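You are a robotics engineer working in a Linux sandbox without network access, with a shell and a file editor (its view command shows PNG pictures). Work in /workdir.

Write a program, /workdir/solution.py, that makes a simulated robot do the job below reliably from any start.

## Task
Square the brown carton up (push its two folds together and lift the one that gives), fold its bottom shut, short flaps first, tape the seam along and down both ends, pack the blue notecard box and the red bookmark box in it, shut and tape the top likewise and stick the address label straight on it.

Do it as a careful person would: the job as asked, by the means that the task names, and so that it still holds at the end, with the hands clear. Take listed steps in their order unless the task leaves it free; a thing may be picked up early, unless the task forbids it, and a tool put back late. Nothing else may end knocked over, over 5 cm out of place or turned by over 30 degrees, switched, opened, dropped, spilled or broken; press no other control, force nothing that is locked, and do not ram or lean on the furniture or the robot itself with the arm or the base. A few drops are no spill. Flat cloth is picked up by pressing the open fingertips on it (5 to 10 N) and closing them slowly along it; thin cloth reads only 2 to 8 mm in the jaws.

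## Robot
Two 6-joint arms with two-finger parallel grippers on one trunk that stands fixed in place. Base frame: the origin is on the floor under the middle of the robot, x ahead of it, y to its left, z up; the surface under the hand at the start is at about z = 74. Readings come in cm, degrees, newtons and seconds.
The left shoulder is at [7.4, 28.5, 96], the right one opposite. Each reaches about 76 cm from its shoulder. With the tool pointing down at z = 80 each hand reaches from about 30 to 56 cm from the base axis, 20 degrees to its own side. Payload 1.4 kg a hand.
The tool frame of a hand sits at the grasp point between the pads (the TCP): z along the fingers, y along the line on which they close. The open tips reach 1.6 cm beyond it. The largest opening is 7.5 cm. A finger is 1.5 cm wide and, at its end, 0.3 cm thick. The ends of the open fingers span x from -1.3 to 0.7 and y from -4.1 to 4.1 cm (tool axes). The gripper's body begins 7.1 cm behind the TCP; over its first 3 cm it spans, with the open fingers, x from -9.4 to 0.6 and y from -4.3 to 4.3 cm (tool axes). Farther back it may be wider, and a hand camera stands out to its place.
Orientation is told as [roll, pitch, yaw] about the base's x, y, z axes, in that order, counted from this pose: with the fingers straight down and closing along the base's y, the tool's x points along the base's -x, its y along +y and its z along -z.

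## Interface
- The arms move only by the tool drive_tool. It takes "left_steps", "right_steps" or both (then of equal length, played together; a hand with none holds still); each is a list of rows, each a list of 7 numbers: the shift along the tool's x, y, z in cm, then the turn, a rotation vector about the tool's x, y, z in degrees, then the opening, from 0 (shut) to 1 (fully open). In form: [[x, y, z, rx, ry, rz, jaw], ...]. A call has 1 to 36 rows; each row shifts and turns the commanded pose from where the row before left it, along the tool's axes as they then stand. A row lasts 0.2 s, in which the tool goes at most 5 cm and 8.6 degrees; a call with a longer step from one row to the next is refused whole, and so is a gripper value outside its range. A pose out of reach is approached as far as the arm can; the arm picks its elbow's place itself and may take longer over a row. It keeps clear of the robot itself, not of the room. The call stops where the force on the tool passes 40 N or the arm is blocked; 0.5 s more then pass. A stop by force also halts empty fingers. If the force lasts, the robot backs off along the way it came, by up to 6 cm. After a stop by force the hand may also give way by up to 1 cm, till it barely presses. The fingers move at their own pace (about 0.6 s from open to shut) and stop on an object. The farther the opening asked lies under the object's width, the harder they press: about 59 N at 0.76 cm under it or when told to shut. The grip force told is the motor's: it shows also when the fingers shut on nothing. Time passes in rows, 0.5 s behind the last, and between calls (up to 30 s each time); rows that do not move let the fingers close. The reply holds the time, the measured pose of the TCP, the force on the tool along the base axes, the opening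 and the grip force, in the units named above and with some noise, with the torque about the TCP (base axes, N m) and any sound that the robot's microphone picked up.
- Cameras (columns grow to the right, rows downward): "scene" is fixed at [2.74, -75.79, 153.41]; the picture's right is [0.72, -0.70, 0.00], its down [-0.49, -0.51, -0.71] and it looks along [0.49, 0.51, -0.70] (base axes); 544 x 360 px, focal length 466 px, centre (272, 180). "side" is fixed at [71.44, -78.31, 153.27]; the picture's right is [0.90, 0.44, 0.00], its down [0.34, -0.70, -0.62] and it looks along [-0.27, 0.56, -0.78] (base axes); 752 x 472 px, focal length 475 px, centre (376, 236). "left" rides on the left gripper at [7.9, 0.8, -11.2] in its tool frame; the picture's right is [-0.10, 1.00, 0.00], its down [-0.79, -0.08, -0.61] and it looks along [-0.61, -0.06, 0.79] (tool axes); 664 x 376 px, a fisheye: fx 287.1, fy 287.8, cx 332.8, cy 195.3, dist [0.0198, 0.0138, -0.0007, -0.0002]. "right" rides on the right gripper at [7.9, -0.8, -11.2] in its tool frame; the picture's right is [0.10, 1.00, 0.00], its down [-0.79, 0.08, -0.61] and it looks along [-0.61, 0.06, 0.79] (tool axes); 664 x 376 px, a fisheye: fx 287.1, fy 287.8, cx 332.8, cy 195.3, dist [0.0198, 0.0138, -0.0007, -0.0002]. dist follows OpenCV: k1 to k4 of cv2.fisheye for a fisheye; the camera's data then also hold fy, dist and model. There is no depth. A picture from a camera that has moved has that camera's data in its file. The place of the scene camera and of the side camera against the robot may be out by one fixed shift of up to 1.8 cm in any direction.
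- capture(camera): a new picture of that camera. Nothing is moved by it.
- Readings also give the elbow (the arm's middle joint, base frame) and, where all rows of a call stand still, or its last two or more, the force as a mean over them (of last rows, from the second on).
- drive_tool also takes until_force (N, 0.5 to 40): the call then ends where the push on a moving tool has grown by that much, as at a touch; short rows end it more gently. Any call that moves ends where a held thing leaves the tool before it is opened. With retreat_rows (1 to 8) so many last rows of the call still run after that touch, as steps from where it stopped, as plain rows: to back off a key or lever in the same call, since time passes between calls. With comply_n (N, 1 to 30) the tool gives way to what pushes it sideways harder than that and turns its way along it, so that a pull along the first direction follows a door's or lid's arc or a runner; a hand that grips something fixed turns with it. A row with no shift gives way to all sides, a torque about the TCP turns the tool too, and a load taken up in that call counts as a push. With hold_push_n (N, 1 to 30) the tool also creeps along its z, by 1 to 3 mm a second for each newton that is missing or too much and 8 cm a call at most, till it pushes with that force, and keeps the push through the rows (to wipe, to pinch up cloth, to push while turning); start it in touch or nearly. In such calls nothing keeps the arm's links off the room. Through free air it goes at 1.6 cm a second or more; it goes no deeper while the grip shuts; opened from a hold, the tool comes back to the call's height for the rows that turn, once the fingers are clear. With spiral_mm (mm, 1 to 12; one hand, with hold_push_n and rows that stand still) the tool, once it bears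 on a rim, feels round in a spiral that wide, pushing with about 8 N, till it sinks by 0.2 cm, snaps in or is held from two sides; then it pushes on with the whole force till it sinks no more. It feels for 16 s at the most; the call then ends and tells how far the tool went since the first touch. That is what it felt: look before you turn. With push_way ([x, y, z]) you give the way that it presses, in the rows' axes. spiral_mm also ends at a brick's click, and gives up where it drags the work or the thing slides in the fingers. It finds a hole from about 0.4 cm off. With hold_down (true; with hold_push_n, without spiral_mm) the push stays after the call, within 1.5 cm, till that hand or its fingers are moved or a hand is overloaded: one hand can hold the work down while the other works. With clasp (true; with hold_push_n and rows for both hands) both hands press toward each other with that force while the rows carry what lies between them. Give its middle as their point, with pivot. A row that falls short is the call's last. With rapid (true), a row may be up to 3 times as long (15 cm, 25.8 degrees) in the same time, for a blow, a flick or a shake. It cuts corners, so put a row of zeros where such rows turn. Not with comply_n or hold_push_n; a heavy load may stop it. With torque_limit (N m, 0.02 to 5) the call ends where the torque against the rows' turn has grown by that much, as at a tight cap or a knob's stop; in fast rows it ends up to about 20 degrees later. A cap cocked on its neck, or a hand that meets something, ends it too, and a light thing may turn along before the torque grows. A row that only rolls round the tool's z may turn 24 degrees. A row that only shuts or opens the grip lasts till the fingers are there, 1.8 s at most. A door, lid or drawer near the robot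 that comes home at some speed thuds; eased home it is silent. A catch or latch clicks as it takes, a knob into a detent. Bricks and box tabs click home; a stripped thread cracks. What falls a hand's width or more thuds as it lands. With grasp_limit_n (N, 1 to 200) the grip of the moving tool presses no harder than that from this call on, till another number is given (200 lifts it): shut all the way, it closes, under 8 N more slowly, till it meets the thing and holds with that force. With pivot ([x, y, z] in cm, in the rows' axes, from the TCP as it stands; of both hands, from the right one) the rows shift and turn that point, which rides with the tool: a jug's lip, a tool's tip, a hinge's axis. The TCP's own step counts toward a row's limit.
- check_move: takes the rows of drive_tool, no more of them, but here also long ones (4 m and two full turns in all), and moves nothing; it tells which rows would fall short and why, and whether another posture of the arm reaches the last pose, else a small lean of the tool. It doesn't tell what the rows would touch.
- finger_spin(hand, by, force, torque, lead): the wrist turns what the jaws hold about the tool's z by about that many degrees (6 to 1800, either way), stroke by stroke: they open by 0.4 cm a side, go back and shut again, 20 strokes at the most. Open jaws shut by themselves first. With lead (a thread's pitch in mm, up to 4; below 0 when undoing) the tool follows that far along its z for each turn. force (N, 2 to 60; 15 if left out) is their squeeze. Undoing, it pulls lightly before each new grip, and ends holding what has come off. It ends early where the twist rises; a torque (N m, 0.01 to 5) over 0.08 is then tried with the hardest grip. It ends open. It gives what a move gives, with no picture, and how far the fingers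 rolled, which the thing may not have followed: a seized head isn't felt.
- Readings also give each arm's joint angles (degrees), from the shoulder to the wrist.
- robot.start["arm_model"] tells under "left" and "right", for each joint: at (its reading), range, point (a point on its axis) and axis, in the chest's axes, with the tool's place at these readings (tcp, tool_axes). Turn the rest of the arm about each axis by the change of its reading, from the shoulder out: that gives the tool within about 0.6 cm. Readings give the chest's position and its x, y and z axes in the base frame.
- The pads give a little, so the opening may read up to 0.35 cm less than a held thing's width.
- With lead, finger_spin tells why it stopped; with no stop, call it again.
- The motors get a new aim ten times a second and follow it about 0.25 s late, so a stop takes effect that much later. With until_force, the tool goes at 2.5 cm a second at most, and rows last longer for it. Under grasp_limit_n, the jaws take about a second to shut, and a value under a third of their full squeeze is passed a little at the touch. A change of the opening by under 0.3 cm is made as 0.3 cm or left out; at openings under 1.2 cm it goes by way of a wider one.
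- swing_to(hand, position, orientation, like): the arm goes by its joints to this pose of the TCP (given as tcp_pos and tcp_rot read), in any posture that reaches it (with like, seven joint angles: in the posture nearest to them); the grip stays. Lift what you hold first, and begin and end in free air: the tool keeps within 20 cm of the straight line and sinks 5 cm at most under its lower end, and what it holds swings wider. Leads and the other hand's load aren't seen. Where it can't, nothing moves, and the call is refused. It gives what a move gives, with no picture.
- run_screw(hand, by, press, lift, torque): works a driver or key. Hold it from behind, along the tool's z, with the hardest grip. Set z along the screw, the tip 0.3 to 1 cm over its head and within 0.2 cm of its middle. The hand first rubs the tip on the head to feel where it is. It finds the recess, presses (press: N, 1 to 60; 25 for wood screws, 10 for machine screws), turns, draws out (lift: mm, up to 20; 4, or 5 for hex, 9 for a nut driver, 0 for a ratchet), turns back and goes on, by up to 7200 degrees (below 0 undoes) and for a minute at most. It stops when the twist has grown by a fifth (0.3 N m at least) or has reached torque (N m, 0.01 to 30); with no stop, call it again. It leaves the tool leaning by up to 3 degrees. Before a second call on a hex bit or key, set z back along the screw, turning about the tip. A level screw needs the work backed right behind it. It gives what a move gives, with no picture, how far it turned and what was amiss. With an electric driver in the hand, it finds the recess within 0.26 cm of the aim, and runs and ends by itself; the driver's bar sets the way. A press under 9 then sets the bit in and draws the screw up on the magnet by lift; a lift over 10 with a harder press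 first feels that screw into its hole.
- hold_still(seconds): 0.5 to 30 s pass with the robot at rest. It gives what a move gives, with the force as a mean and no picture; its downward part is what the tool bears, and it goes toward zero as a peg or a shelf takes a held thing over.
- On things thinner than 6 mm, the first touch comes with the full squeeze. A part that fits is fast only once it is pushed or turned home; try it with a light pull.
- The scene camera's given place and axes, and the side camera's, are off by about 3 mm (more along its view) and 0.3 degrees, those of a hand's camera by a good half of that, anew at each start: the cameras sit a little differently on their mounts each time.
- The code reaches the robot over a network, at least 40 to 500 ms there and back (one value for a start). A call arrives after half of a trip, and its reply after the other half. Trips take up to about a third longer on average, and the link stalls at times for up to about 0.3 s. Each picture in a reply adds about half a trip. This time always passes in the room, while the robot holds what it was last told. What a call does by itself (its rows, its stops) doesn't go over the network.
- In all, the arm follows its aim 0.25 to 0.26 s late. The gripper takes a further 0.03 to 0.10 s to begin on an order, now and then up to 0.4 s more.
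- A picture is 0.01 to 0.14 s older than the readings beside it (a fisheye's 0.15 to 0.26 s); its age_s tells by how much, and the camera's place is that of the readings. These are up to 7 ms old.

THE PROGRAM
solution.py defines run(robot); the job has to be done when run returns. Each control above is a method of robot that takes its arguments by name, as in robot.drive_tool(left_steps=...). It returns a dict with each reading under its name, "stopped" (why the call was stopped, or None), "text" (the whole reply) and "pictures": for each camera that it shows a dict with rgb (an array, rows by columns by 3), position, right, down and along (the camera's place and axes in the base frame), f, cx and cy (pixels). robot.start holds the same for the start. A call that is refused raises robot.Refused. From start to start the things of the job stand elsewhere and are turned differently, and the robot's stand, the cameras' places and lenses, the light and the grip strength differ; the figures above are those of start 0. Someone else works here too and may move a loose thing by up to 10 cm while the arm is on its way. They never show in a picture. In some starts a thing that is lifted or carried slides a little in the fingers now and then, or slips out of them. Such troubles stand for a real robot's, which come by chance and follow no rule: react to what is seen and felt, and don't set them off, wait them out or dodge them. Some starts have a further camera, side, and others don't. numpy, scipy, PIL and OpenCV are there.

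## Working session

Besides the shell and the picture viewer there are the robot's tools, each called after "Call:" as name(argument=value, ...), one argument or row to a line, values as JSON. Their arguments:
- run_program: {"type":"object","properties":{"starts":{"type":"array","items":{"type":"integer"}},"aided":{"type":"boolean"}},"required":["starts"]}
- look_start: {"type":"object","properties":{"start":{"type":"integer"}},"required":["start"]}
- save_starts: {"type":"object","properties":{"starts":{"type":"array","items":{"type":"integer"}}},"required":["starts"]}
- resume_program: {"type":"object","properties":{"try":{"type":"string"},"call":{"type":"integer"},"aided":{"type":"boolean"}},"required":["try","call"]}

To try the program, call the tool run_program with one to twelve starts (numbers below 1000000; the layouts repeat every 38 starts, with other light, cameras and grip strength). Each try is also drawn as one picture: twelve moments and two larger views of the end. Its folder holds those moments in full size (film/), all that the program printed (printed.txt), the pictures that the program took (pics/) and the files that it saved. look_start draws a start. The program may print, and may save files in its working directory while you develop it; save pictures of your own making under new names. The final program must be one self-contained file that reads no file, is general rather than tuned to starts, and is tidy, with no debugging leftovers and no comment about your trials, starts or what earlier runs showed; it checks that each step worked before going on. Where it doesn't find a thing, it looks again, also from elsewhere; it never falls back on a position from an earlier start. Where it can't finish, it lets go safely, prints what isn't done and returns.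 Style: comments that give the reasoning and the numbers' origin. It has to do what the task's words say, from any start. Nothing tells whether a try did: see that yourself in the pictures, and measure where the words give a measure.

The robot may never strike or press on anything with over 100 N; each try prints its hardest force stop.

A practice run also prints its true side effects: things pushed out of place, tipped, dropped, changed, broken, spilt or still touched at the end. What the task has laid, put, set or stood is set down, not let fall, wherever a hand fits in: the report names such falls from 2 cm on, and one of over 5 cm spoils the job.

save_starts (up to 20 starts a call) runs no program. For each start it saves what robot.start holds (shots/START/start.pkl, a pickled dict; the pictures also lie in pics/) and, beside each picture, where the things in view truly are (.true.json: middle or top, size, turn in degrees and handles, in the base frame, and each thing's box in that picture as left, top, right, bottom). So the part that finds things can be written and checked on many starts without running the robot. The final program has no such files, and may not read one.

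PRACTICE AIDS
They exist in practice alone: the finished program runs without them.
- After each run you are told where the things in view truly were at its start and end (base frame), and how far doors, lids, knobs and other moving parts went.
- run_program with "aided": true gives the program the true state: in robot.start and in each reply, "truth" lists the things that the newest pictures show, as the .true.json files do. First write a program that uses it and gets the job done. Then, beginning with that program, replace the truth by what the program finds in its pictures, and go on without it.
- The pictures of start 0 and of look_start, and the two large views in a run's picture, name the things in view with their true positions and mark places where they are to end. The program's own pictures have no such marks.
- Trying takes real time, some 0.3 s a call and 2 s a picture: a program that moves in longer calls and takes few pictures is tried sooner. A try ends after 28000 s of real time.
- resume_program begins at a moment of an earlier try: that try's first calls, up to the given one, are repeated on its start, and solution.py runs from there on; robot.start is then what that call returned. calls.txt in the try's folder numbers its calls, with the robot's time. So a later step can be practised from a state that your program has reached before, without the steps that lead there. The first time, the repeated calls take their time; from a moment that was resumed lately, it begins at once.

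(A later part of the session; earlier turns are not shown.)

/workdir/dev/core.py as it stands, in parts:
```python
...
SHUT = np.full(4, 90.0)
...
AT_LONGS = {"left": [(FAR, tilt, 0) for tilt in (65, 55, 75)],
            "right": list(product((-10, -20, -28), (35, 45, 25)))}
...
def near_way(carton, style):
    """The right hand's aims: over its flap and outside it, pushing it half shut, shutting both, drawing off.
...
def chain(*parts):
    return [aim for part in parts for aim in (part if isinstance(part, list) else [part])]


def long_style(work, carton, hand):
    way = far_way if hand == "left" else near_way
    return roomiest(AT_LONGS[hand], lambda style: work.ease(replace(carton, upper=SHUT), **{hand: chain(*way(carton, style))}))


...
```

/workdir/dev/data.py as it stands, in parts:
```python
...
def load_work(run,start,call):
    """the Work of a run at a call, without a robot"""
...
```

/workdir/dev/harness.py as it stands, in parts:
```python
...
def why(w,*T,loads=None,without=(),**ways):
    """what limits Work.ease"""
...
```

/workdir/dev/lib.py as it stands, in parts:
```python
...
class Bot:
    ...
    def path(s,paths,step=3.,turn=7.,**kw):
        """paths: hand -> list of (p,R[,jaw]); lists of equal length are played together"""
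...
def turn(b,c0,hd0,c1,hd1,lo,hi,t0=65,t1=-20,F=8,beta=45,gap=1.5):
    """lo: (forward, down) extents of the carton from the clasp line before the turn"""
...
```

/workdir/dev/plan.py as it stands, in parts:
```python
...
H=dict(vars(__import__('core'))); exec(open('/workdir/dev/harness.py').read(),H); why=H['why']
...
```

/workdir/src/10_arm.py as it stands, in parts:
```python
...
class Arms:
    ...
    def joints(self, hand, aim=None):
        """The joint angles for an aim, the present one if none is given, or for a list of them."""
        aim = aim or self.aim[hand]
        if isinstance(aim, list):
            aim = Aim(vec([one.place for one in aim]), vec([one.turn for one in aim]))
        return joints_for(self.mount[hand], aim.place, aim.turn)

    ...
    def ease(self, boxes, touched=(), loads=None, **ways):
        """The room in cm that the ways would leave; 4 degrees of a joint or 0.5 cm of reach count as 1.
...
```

```bash
cd /workdir; cat dev/plan.py | head -70; cat dev/data.py | head -70; cat src/75_turn.py
```

```text
"""top views of layouts / Work states"""
import sys; sys.path.insert(0,'/workdir/dev')
from data import *
def layout(n):
    L=pickle.load(open('/workdir/dev/layouts.pkl','rb'))[n]; w=Work.__new__(Work); w.arms=Arms(Fake(n)); w.things={}; w.homes={}; w.carried={}
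    lo,hi=np.array((L['edge'],-78,64.)),np.array((95.7,max(L['gun'][1]+94,L['blue'][1]+8,L['red'][1]+8),74)); w.table=Box((lo+hi)/2,np.eye(3),(hi-lo)/2)
    w.note(leaflet_at(laid(LEAFLET_FOOT,*L['leaf'])))
    for t,k in((GUN,'gun'),(GOODS[0],'blue'),(GOODS[1],'red'),(LABEL,'label')): w.note(laid(t,*L[k]))
    w.note(feeder_under(w.things['label'])); w.note(lying_carton(L['carton'][:2],L['carton'][2],FLAT)); return w
H=dict(vars(__import__('core'))); exec(open('/workdir/dev/harness.py').read(),H); why=H['why']
def last(n):
    w=Work.__new__(Work); w.arms=Arms(Fake(0)); w.eyes=Eyes.__new__(Eyes)
    for o,d in zip((w,w.arms,w.eyes),H['thaw'](pickle.load(open(f'/tmp/mock/last{n}.pkl','rb')))): o.__dict__.update(d)
    return w
def draw(w,title='',k=2.6,extra=()):
    im=np.full((int(85*k),int(125*k),3),255,'u1'); px=lambda p:np.int32(np.c_[(45-p[:,1])*k,(95-p[:,0])*k])
    cv2.fillConvexPoly(im,cv2.convexHull(px(w.table.corners())),(215,215,215))
    for y in range(-70,50,10): cv2.line(im,*map(tuple,px(vec([(0,y),(99,y)])).tolist()),(190,190,190) if y else (120,120,120))
    for x in range(20,90,10): cv2.line(im,*map(tuple,px(vec([(x,-99),(x,99)])).tolist()),(190,190,190) if x!=50 else (120,120,120))
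    C={'carton':(60,130,190),'tape gun':(0,0,150),'blue notecard box':(255,0,0),'red bookmark box':(0,0,255),'label':(255,255,255)}
    for n,t in sorted(w.things.items(),key=lambda a:a[0]=='label'):
        for p in t.parts(): cv2.fillConvexPoly(im,cv2.convexHull(px(p)),C.get(n,(90,90,90)))
    for t in extra: cv2.polylines(im,[cv2.convexHull(px(t.box().corners()))],1,(0,160,0))
    cv2.putText(im,str(title),(3,16),0,.55,(0,0,0),2); return im
def sheet(ims,c=4):
    ims=list(ims); ims+=[ims[0]*0]*(-len(ims)%c); cv2.imwrite('/workdir/v/a.png',np.vstack([np.hstack(ims[i:i+c]) for i in range(0,len(ims),c)]))
if __name__=='__main__': sheet(draw(layout(int(n)),n) for n in sys.argv[1:])
"""calibrated survey views of saved runs"""
import sys,pickle,glob,os,json; sys.path.insert(0,'/workdir/dev')
from core import *
import lib
np.set_printoptions(precision=2,suppress=True,linewidth=170)
class Fake:
    def __init__(s,start): s.start=pickle.load(open(f'/workdir/shots/{start%38}/start.pkl','rb'))
def survey(d):
    start=int(d.split('start')[-1]); f=d+'/cal.pkl'
    r=Fake(start); a=Arms(r); e=Eyes(r,a)
    if os.path.exists(f): T,V,a.mount,e.seat=pickle.load(open(f,'rb'))
    else: T,V,e.told=pickle.load(open(d+'/views.pkl','rb'))
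    W=[]
    for v in V: w=View.__new__(View); w.__dict__.update(v); W.append(w)
    if not os.path.exists(f):
        e.seat=dict(e.told); calibrate(e,W); pickle.dump((T,[w.__dict__ for w in W],a.mount,e.seat),open(f,'wb'))
    for w in W: table_in(w)
    return T,W,e

def overlay(sights,thing,k=1):
    o=[]
    for s in sights:
        im=np.clip(s.colours,0,255).astype('u1'); vt=np.stack([np.clip(-s.votes,0,1)*160,np.clip(s.votes,0,1)*200,(s.votes==0)*120],-1).astype('u1')
        cs,_=cv2.findContours(s.cover(thing.parts()),cv2.RETR_LIST,cv2.CHAIN_APPROX_NONE)
        cv2.drawContours(im,cs,-1,(0,255,255),1); cv2.drawContours(vt,cs,-1,(255,255,255),1)
        o+=[cv2.resize(x,(int(220*k),)*2) for x in(im,vt)]
    return o

def load_views(run,start,a,b):
    o=[]
    for f in sorted(glob.glob(f'/workdir/runs/{run:03d}_start{start}/views/*.pkl')):
        if a<=int(os.path.basename(f)[:4])<=b:
            d=pickle.load(open(f,'rb')); v=View.__new__(View); v.__dict__.update(d); v.rgb=cv2.imdecode(d['rgb'],1)
            v.hidden=np.unpackbits(d['hidden'])[:v.rgb.shape[0]*v.rgb.shape[1]].reshape(v.rgb.shape[:2]); v.n=int(os.path.basename(f)[:4]); o.append(v)
    return o
def load_work(run,start,call):
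    """the Work of a run at a call, without a robot"""
    import core
    G=dict(vars(core)); exec(open('/workdir/dev/harness.py').read(),G)
    n,r,T,off,stt=G['states'](run,start)[call]; w=Work.__new__(Work); w.arms=Arms(Fake(0)); w.eyes=Eyes.__new__(Eyes)
    for o,d in zip((w,w.arms,w.eyes),G['thaw'](stt)): o.__dict__.update(d)
    w.arms.reply=r; w.T=T; w.off=off
    return w


# ---------------------------------------------------------------- turning the carton over

# Ways to set a hand against an end wall: its slant off the wall's normal, the side that it comes
# from (0: the shut end, 90: the near long wall), and its roll. In all, the idle finger clears the carton.
CLASPS = [(*way, roll) for way in ((40, 60), (40, 75), (40, 45), (50, 60), (50, 75), (30, 60), (30, 75), (30, 45),
                                   (30, 20), (30, 0), (40, 0)) for roll in (90, 270)]
# The wrists follow the tipping carton only this far. The table then turns it on between the pads.
FOLLOWED = 60


def clasping(carton, hand, style, force=0.0, off=0.0):
    """Only the pads have much friction, so the open jaws straddle the corner and one pad's edge presses."""
    (slant, around, roll), (d, n, u) = style, carton.turn.T
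    around += max(0, np.degrees(np.arccos(min(1, u[2]))) - FOLLOWED)
    out, whence = d if hand == "left" else -d, u * cos(around) + n * sin(around)
    turn = axes(-out * cos(slant) - whence * sin(slant), whence) @ turned(Z * roll)
    pad = -np.sign(whence @ turn[:, 1]) * OPENING / 2 * Y
    point = carton.place + 4 * n + out * ((LENGTH + CARD) / 2 + off)
    return replace(tips_at(point - turn @ pad, turn, 1, -force * out), contact=TIP + pad)


def at_foot(tube, hand, style, force=0.0, off=0.0):
    """Shut fingertips against the foot of a short wall, and clear of it if it overhangs."""
    (slant, roll), side = style, 1 if hand == "left" else -1
    out, tilt = side * level(tube.yaw), 38 + max(0, side * (tube.corner - 90))
    point = tube.walls()[0][3] + out * (LENGTH / 2 + off) + 0.6 * Z
    return tips_at(point, pointing(heading(-out) + slant, tilt, roll), 0, -force * out)


def clasp_style(work, hand, poses):
    """The best way for that hand to press on the carton, as a function like the two above, and the room left."""
    def rate(style):
        way = [style(pose) for pose in poses]
        ends = [style(pose, off=2.5) for pose in (poses[0], poses[-1])]
        return min(work.ease(without=["carton"], **{hand: way + ends}), work.ease(poses[0], **{hand: way[0]}))

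    # Unless an end is shut, a squeeze anywhere but at the foot would shear the lying tube.
    firm = max(*poses[0].upper, *poses[0].lower) > 80
    pressing, styles = (clasping, CLASPS) if firm else (at_foot, [(0, 90), (0, -90), (-25, 90), (25, -90)])
    return roomiest((partial(pressing, hand=hand, style=style) for style in styles), rate)


def rooms_to_clasp(work, poses):
    yield work.passage(poses)
    for hand in HANDS[::-1]:
        yield clasp_style(work, hand, poses)[1]


def clasp(work, poses):
    """Take the carton between both hands through the poses."""
    arms, styles = work.arms, {hand: clasp_style(work, hand, poses)[0] for hand in HANDS}

    def both(carton, force=0.0, off=0.0):
        return {hand: styles[hand](carton, force=force, off=off) for hand in HANDS}

    work.travel(**both(poses[0], 0, 2.5))
    # It weighs 1 N; 8 N gives friction to spare and leaves the walls flat.
    arms.move(step=1, **together([both(poses[0], force) for force in (0, 8)]))
    arms.move(step=1, turn=3, **together([both(pose, 8) for pose in poses]))
    arms.move(step=1, **together([both(poses[-1]), both(poses[-1], 0, 2.5)]))
    work.note(poses[-1])


def laying(standing):
    """The carton on its way from standing on its open flaps to lying with them towards the robot.

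    It is turned in the air, set on the far flap's edge, and laid over that edge.
    """
    way = [standing]
    for angle, away, clear in ((0, 0, 1.5), (15, 0, 1.5), (30, -1, 1.5), (45, -2, 1.5), (FOLLOWED, -3, 0.5),
                               (70, -1, 0), (80, 1, 0), (90, 3, -0.2)):
        pose = tipped(standing.place + away * level(standing.yaw - 90), standing.yaw, angle - 90, 90)
        way.append(replace(pose, upper=SHUT,
                           place=pose.place + (TABLE + clear - np.concatenate(replace(pose, upper=SHUT).parts())[:, 2].min()) * Z))
    return way


def slide(work, what, spots, rate):
    """Slide the carton between both hands to the nearest of the spots that suits."""
    def rooms_at(place):
        yield work.over_table(place.box().corners()) + 3
        yield work.gap_round(place) + 1
        yield from rate(place)
        yield from (room + 0.5 for room in rooms_to_clasp(work, sliding(work.carton, place)))

    clasp(work, sliding(work.carton, choose_place(what, work.carton, spots, rooms_at)))
    work.inspect()


def lay_down(work):
    """Slide the carton to where both hands can tip it over and one can then raise it, and tip it."""
    def rate(standing):
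        way = laying(standing)
        yield from rooms_to_clasp(work, way)
        yield room_to_pinch(work, way[-1])

    for enough in (1.5, 0.5):
        if least(rate(work.carton)) < enough:
            slide(work, "tip the carton over", product(work.edge + np.arange(9, 28, 3), range(-22, 0, 4), (95, 85, 105)), rate)
    standing = work.carton
    clasp(work, laying(standing))
    check(work.inspect(otherwise=[standing]).turn[2, 1] > 0.9, "the carton has not tipped over")
```

```bash
cd /workdir; cat src/60_square.py; cat x/full.py; cat dev/harness.py
```

```text
# ---------------------------------------------------------------- squaring the carton up

# Up to this corner angle the right fold lies low enough to be met along the table.
NEARLY_FLAT = 10


def opened(flat, corner):
    """The lying tube at another corner angle, its lower wall where it was."""
    return lying_carton(flat.place + level(flat.yaw) * WIDTH / 2 * (cos(flat.corner) - cos(corner)), flat.yaw, corner)


# Ways to hold the hands at the folds: the slant against the carton's length, and the roll. Slanted,
# the left hand has its body on the side away from the wall that is going to rise before it.
AT_FOLDS = {"left": [(180, -90), (180, 90), (155, 90), (205, -90)], "right": list(product((-20, 0, 20), (90, -90)))}


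def on_fold(flat, hand, style, corner, push=0.0, lift=2.0):
    """The left fingertips against the left fold; the right fold in the notch of the right ones.

    The right hand pushes along the short wall, which keeps the fold in the notch, and lifts it with
    the 2 N that the four creases take.
    """
    d, lower = level(flat.yaw), flat.walls()[0][3]
    out, onwards = Z * sin(corner) - d * cos(corner), Z * cos(corner) + d * sin(corner)
    force, (slant, roll) = lift * onwards - push * out, style
    if hand == "left":
        turn = pointing(flat.yaw + slant, np.interp(corner, (40, 80), (33, 38)), roll)
        return tips_at(lower + d * LENGTH / 2, turn, 0, -d * (force @ d) - (2 + 0.1 * push) * Z)
    tilt = np.interp(corner, (30, 70, 90, 120), (35, 52, 45, 30))
    return tips_at(lower - d * LENGTH / 2 + (WIDTH - 0.1) * out, pointing(flat.yaw + slant, tilt, roll), 0.13, force)


def together(poses):
    """From a list of both hands' aims to each hand's list."""
    return {hand: [pose[hand] for pose in poses] for hand in poses[0]}


def beside_fold(flat, hand, style, height):
    aim = on_fold(flat, hand, style, flat.corner * (flat.corner > NEARLY_FLAT))
    return Aim(aim.place + level(flat.yaw) * (2 if hand == "left" else -2) + height * Z, aim.turn, aim.jaw)


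def ease_at_fold(work, flat, hand, style):
    way = [beside_fold(flat, hand, style, height) for height in (0, 5)]
    way += [on_fold(flat, hand, style, corner) for corner in ((30, 70, 90, 115, 140) if hand == "right" else ())]
    return min(work.ease(flat, **{hand: way}), work.over_table(way[0].tip) - 1)


def leaning_wall(flat):
    """The left wall with its flaps when the tube is leant over farthest."""
    (middle, *_), (along, *_), (inward, *_) = opened(flat, 140).walls()
    return Box(middle, np.c_[along, inward, cross(along, inward)], vec(WIDTH / 2, CARD / 2, CREASE[0] + FLAP[0]))


def square_up(work, push):
    arms, flat, d = work.arms, work.carton, level(work.carton.yaw)
    styles = {hand: choose("square the carton up", AT_FOLDS[hand],
                           lambda style: ease_at_fold(work, flat, hand, style)) for hand in HANDS}

    def ways(steps, hands=HANDS):
        return {hand: [on_fold(flat, hand, styles[hand], *step) for step in steps] for hand in hands}

    def corner_felt():
        span = arms.measured("right").tip - arms.measured("left").tip + LENGTH * d
        return np.degrees(np.arctan2(span[2], -span @ d))

    work.travel(**{hand: beside_fold(flat, hand, styles[hand], 5) for hand in HANDS})
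    # The tips slide up to the folds on the table, so that they meet both layers.
    arms.move(step=1.5, **{hand: replace(beside_fold(flat, hand, styles[hand], -0.1), force=-2 * Z) for hand in HANDS})
    arms.move(step=0.7, **ways([(flat.corner, 2, 0)] if flat.corner > NEARLY_FLAT else [(0, 2, -2), (0, 12, -2)]))
    # The flat carton buckles at about 14 N, and then takes less and less.
    steps = [(3, 12, 0), (7, push, 0.5), (15, push, 1), (25, 11, 2), (40, 8, 2), (55, 6, 2), (70, 5, 2)]
    # Short of upright, the tube would slide off to the left as soon as that hand leaves.
    for lift in (1.5, 4, 7):
        arms.move(step=0.8, turn=3, **ways([step for step in steps if step[0] > corner_felt() - 3] + [(90, 6, lift)]))
        if corner_felt() > 86:
            break
    # The soft left arm has given way a little, and the tube with it.
    flat = flat.slid(np.clip((arms.measured("left").tip - arms.aim["left"].tip) @ d, 0, 2) * d)
    work.note(opened(flat, corner_felt()))
    check(work.carton.corner > 86, "the folds do not give")
    arms.move(left=beside_fold(opened(flat, FLAT), "left", styles["left"], 2), **ways([(93, 7, 1.5)], ["right"]))
    work.rest("left")
    # The creases spring back by about 50 degrees, so the tube is leant over as far as it goes.
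    arms.move(step=0.8, turn=3, **ways([(100, 7, 1.5), (115, 6, 1.5), (128, 4, 1.5), (140, 3, 1.5), (130, 1, 0),
                                        (115, 0, 0), (100, 0, 0)], ["right"]))
    arms.move(right=arms.aim["right"].shifted(5 * Z))
    work.note(opened(flat, 80))


def tipped(place, yaw, angle, corner):
    """The tube with its near end raised from lying (0 degrees) to standing (90)."""
    d = level(yaw)
    return Carton(place, turned(d * angle) @ np.c_[d, Z, cross(d, Z)], corner)


def raising(lying, standing):
    """The carton on its way from lying to standing, 2.5 cm clear of the table."""
    way = []
    for k in np.linspace(0, 1, 7):
        place = lying.place + k * (standing.place - lying.place)
        place[2] = TABLE + 2.5 + (standing.place[2] - TABLE) * sin(90 * k) + (lying.place[2] - TABLE) * cos(90 * k)
        way.append(replace(tipped(place, lying.yaw + k * wrap(standing.yaw - lying.yaw), 90 * k, lying.corner),
                           upper=lying.upper))
    return way


# Ways to pinch a flap for raising: the hand, its slant off the tube's axis, its droop, and how far
# along the flap it goes towards its own side.
PINCHES = [("left", 55, 20, 0), ("left", 55, 35, 5), ("left", 70, 35, 5), ("right", 55, 20, 0)]


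def pinching_long(carton, pinch, lying, jaw=0):
    """On the uppermost flap at the near end, from the hand's own side.

    As far as the tube is lying, the fingers droop against the flap, to keep the hand off the trunk.
    That leaves the flap bent out by 8 degrees, which the standing pose allows for.
    """
    (hand, slant, droop, along), (d, n, u) = pinch, carton.turn.T
    side, droop = d if hand == "left" else -d, 8 + lying * (droop - 8)
    point = carton.walls()[0][2] - (CREASE[2] + FLAP[2] - 2.5) * u + along * side
    return tips_at(point, axes((u * cos(droop) - n * sin(droop)) * cos(slant) - side * sin(slant), side), jaw)


def taking_long(lying, pinch):
    on = pinching_long(lying, pinch, 1, 0.5)
    return [on.shifted(1.5 * Z - 5 * lying.turn[:, 2]), on]


def room_to_pinch(work, lying):
    return roomiest(PINCHES, lambda pinch: work.ease(lying, **{pinch[0]: taking_long(lying, pinch)}))[1]


def standing_way(pinch, lying, standing):
    """Aims for: the open fingers off the flap, on it, the raising, setting down, drawing off."""
    poses = raising(lying, standing)
    way = [pinching_long(pose, pinch, k) for pose, k in zip(poses, np.linspace(1, 0, len(poses)))]
    last = way[-1].shifted(-2.6 * Z)
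    return [*taking_long(lying, pinch), *way, last, replace(last, jaw=0.5).backed(6)]


def stand_up(work, place_for):
    """Raise the lying tube by a long flap and stand it at place_for(work, a further rating)."""
    if room_to_pinch(work, work.carton) < -0.3:
        slide(work, "raise the carton", product(work.edge + np.arange(9, 28, 2), range(-28, -2, 3), range(70, 120, 10)),
              lambda tube: [room_to_pinch(work, tube) + 0.5])
    arms, lying = work.arms, work.carton

    def pinch_for(standing):
        def rate(pinch):
            way = standing_way(pinch, lying, standing)
            # Where the flap is taken is not up to the place, so that counts only where it is tight.
            yield 3 * work.ease(without=["carton"], **{pinch[0]: way[:3]}) + 2
            yield work.ease(without=["carton"], **{pinch[0]: way[3:]})

        return roomiest(PINCHES, rate)

    standing = place_for(work, lambda place: (work.passage(raising(lying, place)), pinch_for(place)[1]))
    pinch = pinch_for(standing)[0]
    hand, (off, on, *way, down, away) = pinch[0], standing_way(pinch, lying, standing)
    work.travel(**{hand: off})
    arms.move(**{hand: on})
    check(0.05 < arms.grip(hand, 0) < 1, "the fingers have missed the flap")
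    arms.load[hand] = Load(1.0, (lying.place - on.place) @ on.turn)
    arms.move(turn=5, **{hand: way})
    arms.move(step=1, **{hand: down})
    arms.load[hand] = Load()
    arms.grip(hand, 0.5)
    arms.move(**{hand: away})
    # The lower long wall is now the near one.
    work.note(replace(standing, corner=180 - lying.corner))


def pressing(flat, spots, force=0.0, before=None):
    """Shut fingertips on spots of the flat carton. The table holds it back with half of their force."""
    aims = {}
    for hand, (spot, turn) in spots.items():
        point = flat.place + flat.turn @ spot
        pull = np.zeros(3) if before is None else point - before.place - before.turn @ spot
        pull = 0.5 * pull / max(np.linalg.norm(pull), 0.3)
        aims[hand] = tips_at(vec(*point[:2], TABLE + 1), turn, 0, force * (pull - Z))
    return aims


def sliding(flat, goal, share=1.0):
    change = vec(*(goal.place - flat.place)[:2], wrap(goal.yaw - flat.yaw))
    return [flat.slid(k * change) for k in np.linspace(0, share, 7)]


def drags(flat, goal):
    """Ways to drag the carton towards the goal: one hand can only shift it, two can also turn it.

    The pads' rubber touches only while the fingers tilt by 30 degrees at most.
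    """
    single = [(sliding(flat, goal), {"right": (np.zeros(3), pointing(20, tilt))}) for tilt in (10, 30)]
    double = []
    for share, far, across in product((1, 0.6, 0.3), (13, 9), (90, 115, 65, 140)):
        way = sliding(flat, goal, share)
        spot = np.clip(far * level(across) @ way[3].turn, -9.5 * vec(1.5, 1, 1), 9.5 * vec(1.5, 1, 1))
        double.append((way, {"left": (spot, pointing(-50, 30)), "right": (-spot, pointing(35, 20))}))
    if abs(wrap(goal.yaw - flat.yaw)) < 1:
        return single + double
    return double + drags(flat, laid(flat, *goal.place[:2], flat.yaw))[:2]


def bring_flat(work):
    """Drag the flat carton to where both hands can square it up and one can then raise it."""
    arms = work.arms

    def rooms_at(flat):
        tube = opened(flat, 80)
        yield work.gap_round(flat) + 1
        yield min(apart(leaning_wall(flat), box) for box in work.boxes("table", "carton")) + 0.5
        yield work.over_table(flat.place) - 3
        for hand in HANDS:
            yield roomiest(AT_FOLDS[hand], partial(ease_at_fold, work, flat, hand), ample=3)[1]
        # A tube that lies too near the trunk to be raised can still be slid off between both hands.
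        yield max(room_to_pinch(work, tube) + 1, min(1.5, least(rooms_to_clasp(work, [tube, tube]))))

    def rate_goal(goal):
        yield work.passage(sliding(flat, goal)) + 1
        yield from rooms_at(goal)

    def rate_drag(drag):
        yield work.passage(drag[0]) + 1
        yield work.ease(flat, **together([pressing(pose, drag[1]) for pose in drag[0]]))

    for drags_left in range(5, -1, -1):
        flat = work.find(work.carton, work.look_at("right", work.carton.place, 38) + work.picture(*work.eyes.fixed))
        now = least(rooms_at(flat))
        if now > 0.3 * drags_left or not drags_left:
            return
        spots = product(work.edge + np.arange(6, 30, 2.5), range(-34, -8, 3), (*range(60, 125, 10), flat.yaw))
        goal, room = best_place(flat, spots, rate_goal, ample=3)
        if now > room - 0.8:
            return
        way, spots = choose("drag the carton", drags(flat, goal), rate_drag)
        work.travel(**{hand: aim.shifted(5 * Z) for hand, aim in pressing(flat, spots).items()})
        # Slowly, as the arms are stiff along their fingers and the carton may not lie quite flat.
        check(arms.move(step=0.6, **together([pressing(flat, spots, force) for force in (0, 6)])),
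              "the carton does not lie flat")
        arms.move(step=1, **together([pressing(pose, spots, 6, before) for before, pose in zip(way, way[1:])]))
        # Friction holds the soft arms back by a centimetre or two, which is added to their aims.
        arms.move(step=1, **{hand: arms.aim[hand].shifted((arms.aim[hand].tip - arms.measured(hand).tip) * (1, 1, 0))
                             for hand in spots})
        arms.move(**{hand: [aim, aim.shifted(6 * Z)] for hand, aim in pressing(way[-1], spots).items()})
        work.note(way[-1])
def run(robot): job(robot)
# ================= dev harness (never part of the final program) =================
import sys,os,glob,pickle,dataclasses,time
sys.path.insert(0,'/workdir/dev')
import lib
np.set_printoptions(precision=2,suppress=True,linewidth=170)
LIVE=os.getcwd().startswith('/workdir/runs')
def freeze(o):
    if dataclasses.is_dataclass(o) or isinstance(o,View): return ('__dc__',type(o).__name__,freeze(vars(o)))
    if isinstance(o,dict): return {k:freeze(v) for k,v in o.items()}
    if isinstance(o,(list,tuple)): return type(o)(freeze(v) for v in o)
    return o
def thaw(o):
    if isinstance(o,tuple) and len(o)==3 and isinstance(o[0],str) and o[0]=='__dc__':
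        c=globals()[o[1]]; x=c.__new__(c); x.__dict__.update(thaw(o[2])); return x
    if isinstance(o,dict): return {k:thaw(v) for k,v in o.items()}
    if isinstance(o,(list,tuple)): return type(o)(thaw(v) for v in o)
    return o
def state(w):
    cut=lambda o,*k:{n:v for n,v in vars(o).items() if n not in k}
    return freeze((cut(w,'robot','arms','eyes'),cut(w.arms,'robot','reply','random'),cut(w.eyes,'robot','arms')))
class Spy:
    def __init__(s,robot):
        s.robot=robot; s.start=robot.start; s.Refused=robot.Refused; s.T={}; s.work=None; s.r=robot.start; s.n=0; s.off=np.zeros(3); s.note(robot.start)
    def note(s,r):
        for t in r.get('truth',[]) or []: s.T[t['name']]=t
        if 't' in r: s.r=r
        if LIVE and s.work:
            with open('states.pkl','ab') as f: pickle.dump((s.n,{k:v for k,v in s.r.items() if k not in('pictures','text','truth')},s.T,s.off,state(s.work)),f)
        if r.get('stopped'): print(f'   #{s.n} STOP',r['stopped'])
        if LIVE and r.get('heard'): print(f'   #{s.n} HEARD',r['heard'])
        for k in r:
            if 'reach' in k or 'short' in k: print(f'   #{s.n} SHORT',k,r[k])
        return r
    def __getattr__(s,n):
        def call(**kw): r=getattr(s.robot,n)(**kw); s.n+=1; return s.note(r)
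        return call
def states(run,start='*'):
    o={}
    with open(glob.glob(f'/workdir/runs/{run:03d}_start{start}')[0]+'/states.pkl','rb') as f:
        while True:
            try: x=pickle.load(f); o[x[0]]=x
            except EOFError: return o
def begin(robot,run=None,call=None,start='*'):
    global S,ARMS,W
    if LIVE: sys.stdout=open('log.txt','w',buffering=1)
    S=Spy(robot)
    if run is None: W=Work(S)
    else:
        S.n,r,T,S.off,stt=states(run,start)[call]; S.T={**T,**S.T}
        if not LIVE: robot.resume(r,thaw(stt)[1]['command']); S.start=S.r=robot.start
        W=Work.__new__(Work); W.robot=S; W.arms=Arms(S); W.eyes=Eyes.__new__(Eyes); W.eyes.robot,W.eyes.arms=S,W.arms
        for o,d in zip((W,W.arms,W.eyes),thaw(stt)): o.__dict__.update(d)
    S.work=W; ARMS=W.arms
    take=W.eyes.take
    def keep(c):
        v=take(c)
        if LIVE and W.table is not None:
            os.makedirs('views',exist_ok=True); d={k:x for k,x in vars(v).items() if k!='rgb'}; d['hidden']=np.packbits(v.hidden); d['rgb']=cv2.imencode('.png',v.rgb)[1]
            pickle.dump(d,open(f'views/{S.n:04d}_{c}.pkl','wb'))
        return v
    Eyes.take_=getattr(Eyes,'take_',Eyes.take); take=lambda c:Eyes.take_(W.eyes,c); Eyes.take=lambda s,c:keep(c)
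    return W
def mark(tag):
    S.note({}); print(f"== {tag}: call {S.n} t={S.r['t']:.0f} cpu={time.process_time():.0f}")
def cap(*cs):
    if not LIVE: return
    return [W.eyes.take(c) for c in cs if c in HANDS or c in W.eyes.fixed]
def f1(v): return '['+' '.join(f'{x:.1f}' for x in v)+']'
NAMES={'tape gun':'red tape gun','label':'address label'}
def offset():
    S.off=np.mean([W.things[n].place-S.T[NAMES.get(n,n)]['centre'] for n in(GUN.name,GOODS[0].name,GOODS[1].name) if NAMES.get(n,n) in S.T] or [np.zeros(3)],axis=0)*(1,1,0); print('offset',f1(S.off))
def tr(n):
    t=S.T.get(NAMES.get(n,n)); k=W.things[n]
    if t: print('  ',n,'believed',f1(k.place),f'{k.yaw:.0f}','true',f1(vec(t['centre'])+S.off),t.get('yaw'),'tilt',t.get('tilt'))
def tframe():
    """truth: centre, long axis d (right->left wall), n (front->back), u (bottom->top)"""
    g=lambda n:vec(S.T['brown carton '+n]['centre'])+S.off
    L,R=g('left wall'),g('right wall'); c=(L+R)/2
    return c,unit(L-R),unit(g('back wall')-c),-unit(S.T['brown carton back wall']['axis'])
def ang(n): return S.T['brown carton '+n]['now']
def st(tag='',hands=HANDS,carton=True):
    o=f'#{S.n} {tag}'
    if carton and 'brown carton right wall' in S.T and 'brown carton left wall' in S.T and 'brown carton back wall' in S.T:
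        c,d,n,u=tframe(); g=lambda n:f"{S.T.get('brown carton '+n,{}).get('now',np.nan):.0f}"
        o+=f" c{f1(c)} hd{heading(d):.0f} dz{d[2]:.2f} th{np.degrees(np.arctan2(-u[2],u@np.cross(d,Z))):.0f} sh{g('left wall')} B:"+','.join(g(w+' bottom flap') for w in('left','right','front','back'))+' T:'+','.join(g(w+' top flap') for w in('left','right','front','back'))
    for h in([hands] if isinstance(hands,str) else hands):
        m=ARMS.measured(h)
        o+=f" {h[0].upper()} e{f1(m.tip-ARMS.aim[h].tip)} F{f1(push(h))} w{S.r[h+'_grip_width']:.1f}"
    print(o)
def bel():
    k=W.carton; print('   believed',f1(k.place),f'hd{k.yaw:.0f} corner{k.corner:.0f}',k.upper.round(),k.lower.round())
def push(h):
    """force that the tool exerts at its tip, from how far the joints trail the command"""
    m,c=ARMS.reading(h),ARMS.command[h]; q=joints_for(BELIEVED[h],m.place,m.turn); P=Posture(BELIEVED[h],q)
    tau=(joints_for(BELIEVED[h],c.place,c.turn)-q)*STIFFNESS
    J=vec([P.torques(e,m.place+m.turn@ARMS.aim[h].contact) for e in np.eye(3)]).T; w=1/vec(100,100,100,30,30,30)
    return np.linalg.lstsq(J*w[:,None],tau*w,rcond=None)[0]
def trace(hands=HANDS):
    """log the state after every call of Arms.move"""
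    Arms.move_=getattr(Arms,'move_',Arms.move)
    def move(s,*a,**k):
        r=Arms.move_(s,*a,**k)
        if hands and sys._getframe(1).f_code.co_name!='travel': st(sys._getframe(1).f_code.co_name[:8],[h for h in hands if h in k])
        return r
    Arms.move=move
def tapes(): print('  ',[{k:v for k,v in t.items() if k!='box'} for n,t in S.T.items() if 'tape' in n and n!='red tape gun'])
def why(w,*T,loads=None,without=(),**ways):
    """what limits Work.ease"""
    a=w.arms; o=[]; B=[]; touched=[t.name for t in T]+list(without)
    names=['trunk','mast','wallx','wally']+[n for n in w.things if n not in touched]; boxes=list(TRUNK)+w.boxes('table',*touched)
    near=[('table',w.table)]+[(t.name,t.box()) for t in T]
    for h,way in ways.items():
        way=way if isinstance(way,list) else [way]; q=vec([a.joints(h,x) for x in way]); s=np.minimum(q-LOWEST,HIGHEST-q); i,j=np.unravel_index(s.argmin(),s.shape); o.append((s.min()/4,f'{h[0]}J{j+1}={q[i,j]:.0f}@{i}'))
        c,r=a.balls(h,q,max(x.jaw or 0 for x in way),(loads or {}).get(h)); B.append((c,r))
        for n,b in zip(names,boxes):
            g=b.distance(c)-r
            if n in('trunk','mast'): g[:,:2]=99
            i,j=np.unravel_index(g.argmin(),g.shape); o.append((g.min(),f'{h[0]}b{j}-{n[:7]}@{i}'))
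        for n,b in near:
            g=b.distance(c[:,:ABOVE_FINGERS])-r[:ABOVE_FINGERS]+2; i,j=np.unravel_index(g.argmin(),g.shape); o.append((g.min(),f'{h[0]}b{j}~{n[:7]}@{i}'))
    if len(B)==2: g=gap_between(*B); o.append((g.min(),f'twin@{g.argmin()}'))
    return ' '.join(f'{t}:{v:.1f}' for v,t in sorted(o)[:2])
def gun():
    """true roller against the true carton: along, across, up, lean"""
    t=S.T.get('red tape gun')
    if not LIVE or not t or 'brown carton right wall' not in S.T: return
    k=TAPING.held(GUN,ARMS.measured('right')); c,d,n,u=tframe(); d=d*np.sign(d@level(W.carton.yaw)); F=np.c_[d,np.cross(Z,d),Z]; r=k.place+k.turn@ROLLER
    print('      roller',f1((r-c-4.97*Z)@F),f'lean{np.degrees(np.arctan2(-k.turn[:,0]@d,-k.turn[2,0])):.0f}','gun true-believed',f1((vec(t['centre'])+S.off-k.place)@F))
def s2(tag=''):
    if not LIVE: return
    c,d,n,u=tframe(); print(f'#{S.n}',tag,f'c{f1(c)} hd{heading(d):.0f} dz{d[2]*21:.1f} th{np.degrees(np.arctan2(-u[2],u@np.cross(d,Z))):.0f}')
def job(robot,run=None,call=None,start='*',first=0,last=99):
    """the steps first..last with marks"""
    w=begin(robot,run,call,start); inspect=Work.inspect; match=Work.match; M=[]
    def spy(s,*a,**k):
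        M.clear(); r=inspect(s,*a,**k)
        if LIVE: print(f'   #{S.n} seen',f1(r.place),f'hd{r.yaw:.0f} c{r.corner:.0f}',r.upper.round().astype(int),f'm{M[-1]:.2f}'+('!'*(len(M)>3)),truth())
        return r
    def spy2(s,*a): M.append(match(s,*a)); return M[-1]
    Work.inspect=spy; Work.match=spy2
    carry0=carry
    def carry1(work,hand,name,way):
        q=vec([work.arms.joints(hand,a) for a in way[1:]]); e=min(slack(q).min()/4,work.arms.clearance(hand,q,work.boxes(name)).min())
        if e<=0.5: print(f'> #{S.n} carry {name[:4]} by travel {e:.1f}',why(work,without=[name],**{hand:way[1:]}))
        carry0(work,hand,name,way)
    globals()['carry']=carry1
    for k,(what,step,*a) in enumerate(STEPS):
        if not first<=k<=last: continue
        try: persist(w,step,*a,tries=4 if LIVE else 1)
        except Failed as e: print(f'Not done {k} {what}: {e} #{S.n}'); break
        if k==0 and LIVE: offset()
        mark(f'{k} {step.__name__}')
    if last==99 and LIVE: free_hands(w); verdict()
def verdict():
    try:
        c,d,n,u=tframe(); t=S.T['address label']; d=d*np.sign(d@level(W.carton.yaw)); p=(vec(t['centre'])+S.off-c)@np.c_[d,np.cross(Z,d),Z]
        print('> label',f1(p),f"turn{wrap(t['yaw']-heading(d)+90,180):.1f} tilt{t['tilt']} z{t['foot_top_z']}")
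    except KeyError as e: print('> no truth',e)
def truth():
    try: c,d,n,u=tframe()
    except KeyError: return ''
    g=lambda n:f"{S.T.get('brown carton '+n,{}).get('now',np.nan):.0f}"
    return f"| {f1(c)} hd{heading(d):.0f} sh{g('left wall')} B:"+','.join(g(w+' bottom flap') for w in('left','right','front','back'))+' T:'+','.join(g(w+' top flap') for w in('left','right','front','back'))
```

```bash
cd /workdir; cat > /tmp/a.py <<'E'
import sys; sys.path.insert(0,'/workdir/dev')
from plan import *
w=load_work(97,38,237); c=w.carton; print(c.place,c.yaw,c.upper)
for st in AT_LONGS['right']:
    way=chain(*near_way(c,st)); print(st,round(w.ease(replace(c,upper=SHUT),right=way),1),why(w,replace(c,upper=SHUT),right=way))
st=long_style(w,c,'right')[0]
for a in chain(*near_way(c,st)): print(a.place.round(),w.arms.joints('right',a).round())
print(w.arms.mount['right'])
E
python3 /tmp/a.py; ./lg 97:51 | tail -32; ./lg 97:45 | tail -12
```

```text
[ 36.31 -17.02  86.2 ] 138.03094527463247 [87.59 92.1  -1.89 -1.53]
(-10, 35) -11.1 rJ6=-142@15:-6.1 rb17~carton@12:7.0
(-10, 45) -14.1 rJ6=-155@15:-9.1 rb17~carton@12:4.8
(-10, 25) -8.2 rJ6=-131@15:-3.2 rb17~carton@12:9.3
(-20, 35) -9.0 rJ6=-134@15:-4.0 rb17~carton@12:6.8
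(-20, 45) -12.4 rJ6=-148@15:-7.4 rb17~carton@12:4.5
(-20, 25) -6.6 rJ4=94@15:-1.6 rb17~carton@12:9.3
(-28, 35) -7.9 rJ4=100@15:-2.9 rb17~carton@12:6.8
(-28, 45) -10.8 rJ6=-141@15:-5.8 rb17~carton@12:4.2
(-28, 25) -5.9 rJ4=92@15:-0.9 rb17~carton@12:9.3
[ 31. -23. 103.] [  -0.   -9.  104.   85.   37. -114.]
[ 32. -22.  99.] [   2.   -8.  111.   76.   37. -112.]
[ 33. -21.  99.] [   5.   -5.  109.   72.   37. -107.]
[ 34. -20.  99.] [   7.   -4.  108.   71.   37. -105.]
[ 34. -19.  99.] [   8.   -2.  107.   69.   37. -104.]
[ 35. -18.  98.] [  10.   -0.  107.   66.   37. -102.]
[ 36. -17.  97.] [ 13.   5. 103.  68.  33. -98.]
[ 36. -17.  96.] [ 17.  15.  92.  78.  26. -95.]
[ 36. -17.  95.] [ 17.  15.  94.  76.  26. -95.]
[ 36. -17.  94.] [ 17.  15.  96.  74.  26. -95.]
[ 36. -17.  94.] [ 17.  15.  97.  72.  26. -95.]
[ 36. -17.  93.] [ 17.  15.  99.  70.  26. -95.]
[ 35. -16.  93.] [ 19.  14. 101.  69.  26. -92.]
[ 35. -16.  95.] [ 19.  13.  96.  75.  26. -92.]
[ 35. -16.  97.] [ 19.  13.  93.  78.  26. -92.]
[ 31. -23. 106.] [  -0.   -7.   96.   92.   37. -114.]
Mount(place=array([  5.27, -29.99,  95.86]), turn=array([[ 1.  ,  0.  , -0.02],
       [ 0.  ,  1.  ,  0.  ],
       [ 0.02, -0.  ,  1.  ]]), offsets=array([ 0.21,  0.23,  0.13, -2.49, -0.49,  1.49]))
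--- 097_start51
offset [0.2 0.1 0]
 =0@56 =1@56 =2@92
 #139 seen [32.3 -15.5 81.2] hd88 c77 [0 0 0 0] m0.99 | [32.2 -15.5 81.5] hd89 sh78
 =3@139
 #151 seen [42.4 -22.6 81.2] hd100 c77 [0 0 0 0] m0.99 | [42.5 -22.6 81.5] hd99 sh77
Looking again: the fingers have missed the flap
 #170 seen [44.1 -23.8 80.3] hd87 c58 [0 0 0 0] m1.00 | [44.2 -24.0 80.4] hd86 sh57 B:0,-0,1,1
Trying again: the carton does not stand
 #193 seen [37.1 -21.9 86.2] hd131 c109 [0 0 0 0] m0.98 | [37.0 -22.0 86.1] hd132 sh70 B:0,-0,1,-3 T:-0,0,1,0
 =4@193
Looking again: a short flap does not go in
 #226 seen [37.1 -22.5 86.2] hd133 c93 [46 -3 -3 -5] m0.99 | [37.2 -22.6 86.1] hd134 sh87 B:50,1,-2,-3 T:-0,0,0,1
Trying again: the short flaps have not gone in
Looking again: there is no room to hold the carton
 #247 seen [37.1 -22.6 86.2] hd133 c93 [46 -2 -3 -6] m0.99 | [37.2 -22.6 86.1] hd134 sh87 B:50,1,-2,-3 T:-0,0,0,1
Trying again: the short flaps have not gone in
Looking again: there is no room to hold the carton
 #268 seen [37.1 -22.6 86.2] hd133 c93 [45 -1 -3 -5] m0.99 | [37.2 -22.6 86.1] hd134 sh87 B:50,1,-2,-3 T:-0,0,0,1
Trying again: the short flaps have not gone in
Looking again: there is no room to hold the carton
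 #289 seen [37.1 -22.6 86.2] hd133 c93 [46 -2 -2 -6] m0.99 | [37.2 -22.6 86.1] hd134 sh87 B:50,1,-2,-3 T:-0,0,0,1
Not done 5 folding the bottom's short flaps: the short flaps have not gone in #289
> label [5.3 -25.8 -4.6] turn51.1 tilt0 z[81.4, 81.6]
 #200 seen [38.7 -18.6 86.2] hd129 c92 [89 96 0 -5] m0.95 | [38.6 -18.4 86.1] hd129 sh88 B:80,78,-0,-1 T:-0,-0,-0,1
 =5@200
 #230 seen [37.8 -18.4 86.2] hd129 c92 [84 86 48 47] m0.95 | [37.6 -18.2 86.1] hd127 sh88 B:88,88,48,48 T:-0,-0,1,1
 =6@230
Trying again: the tape gun does not stay where it was seen
 #413 seen [37.7 -18.2 86.2] hd127 c92 [90 90 90 90] m0.96 | [37.6 -18.1 86.1] hd128 sh88 B:88,88,53,53 T:-0,-0,0,1
Trying again: the tape gun does not stay where it was seen
 #605 seen [37.7 -18.3 86.2] hd127 c92 [90 90 90 90] m0.96 | [37.7 -18.1 86.1] hd128 sh88 B:89,89,53,53 T:-0,-0,0,2
Trying again: the tape gun does not stay where it was seen
 #797 seen [37.7 -18.2 86.2] hd127 c92 [90 90 90 90] m0.95 | [37.7 -18.1 86.1] hd128 sh88 B:89,89,53,53 T:-0,-0,0,2
Not done 7 taping the bottom: the tape gun does not stay where it was seen #974
> label [12.3 -23.1 -4.6] turn79.2 tilt0 z[81.4, 81.6]
```

```bash
cd /workdir; sed -n 231,290p runs/097_start45/calls.txt | cut -c1-110 | awk '{print $1,$2,$3,$4,$5,$6}' | tr '\n' ';' | cut -c1-2500; echo; cat > /tmp/a.py <<'E'
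import sys; sys.path.insert(0,'/workdir/dev')
from plan import *
S=H['states'](97,45)
last=None
for n in range(230,420):
    if n not in S: continue
    w=load_work(97,45,n) if 0 else None
    d=H['thaw'](S[n][4]); g=d[0]['things']['tape gun']; T=S[n][2]['red tape gun']
    s=f"{g.place.round(1)} {g.yaw:.0f} z{g.turn[2,2]:.3f} | {T['centre']} {T['yaw']} {T.get('tilt')}"
    if s!=last: print(n,s,d[1]['aim']['right'].place.round())
    last=s
E
python3 /tmp/a.py
```

```text
231 550.4 s drive_tool  ;232 556.2 s drive_tool  ;233 564.3 s drive_tool  ;234 565.6 s drive_tool  ;235 567.0 s hold_still  ;236 567.4 s capture  ;237 568.2 s capture  ;238 568.9 s capture  ;239 577.5 s drive_tool  ;240 583.1 s drive_tool  ;241 584.5 s hold_still  ;242 585.0 s capture  ;243 590.3 s drive_tool  ;244 591.6 s hold_still  ;245 592.0 s capture  ;246 597.6 s drive_tool  ;247 599.0 s hold_still  ;248 599.5 s capture  ;249 605.9 s drive_tool  ;250 607.2 s hold_still  ;251 607.6 s capture  ;252 612.1 s drive_tool  ;253 613.6 s hold_still  ;254 614.0 s capture  ;255 622.5 s drive_tool  ;256 624.8 s drive_tool  ;257 626.2 s hold_still  ;258 626.6 s capture  ;259 631.4 s drive_tool  ;260 632.7 s hold_still  ;261 633.1 s capture  ;262 636.0 s drive_tool  ;263 637.4 s hold_still  ;264 637.8 s capture  ;265 644.8 s drive_tool  ;266 648.0 s drive_tool  ;267 649.4 s hold_still  ;268 649.8 s capture  ;269 655.1 s drive_tool  ;270 656.5 s hold_still  ;271 656.9 s capture  ;272 662.5 s drive_tool  ;273 664.0 s hold_still  ;274 664.4 s capture  ;275 669.7 s drive_tool  ;276 671.1 s hold_still  ;277 671.5 s capture  ;278 679.9 s drive_tool  ;279 682.2 s drive_tool  ;280 683.6 s hold_still  ;281 684.0 s capture  ;282 689.2 s drive_tool  ;283 690.5 s hold_still  ;284 690.9 s capture  ;285 697.9 s drive_tool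  ;286 699.3 s hold_still  ;287 699.6 s capture  ;288 700.2 s capture  ;289 710.0 s drive_tool  ;290 711.4 s hold_still  ;

230 [ 32.7 -58.   76.9] 30 z1.000 | [33.8, -57.7, 76.9] 30.0 0 [ 26. -26. 106.]
239 [ 34.8 -56.9  80.4] 9 z0.420 | [33.8, -57.7, 76.9] 30.0 0 [ 15. -40.  96.]
289 [ 32.9 -58.1  76.9] 30 z1.000 | [33.8, -57.7, 76.9] 30.0 0 [ 33. -60.  86.]
294 [ 34.8 -56.9  80.4] 11 z0.400 | [33.8, -57.7, 76.9] 30.0 0 [ 15. -40.  96.]
344 [ 32.9 -58.1  76.9] 30 z1.000 | [33.8, -57.7, 76.9] 30.0 0 [ 33. -60.  86.]
349 [ 34.8 -56.9  80.4] 10 z0.401 | [33.8, -57.7, 76.9] 30.0 0 [ 15. -40.  96.]
399 [ 32.9 -58.1  76.9] 30 z1.000 | [33.8, -57.7, 76.9] 30.0 0 [ 15. -40.  96.]
```

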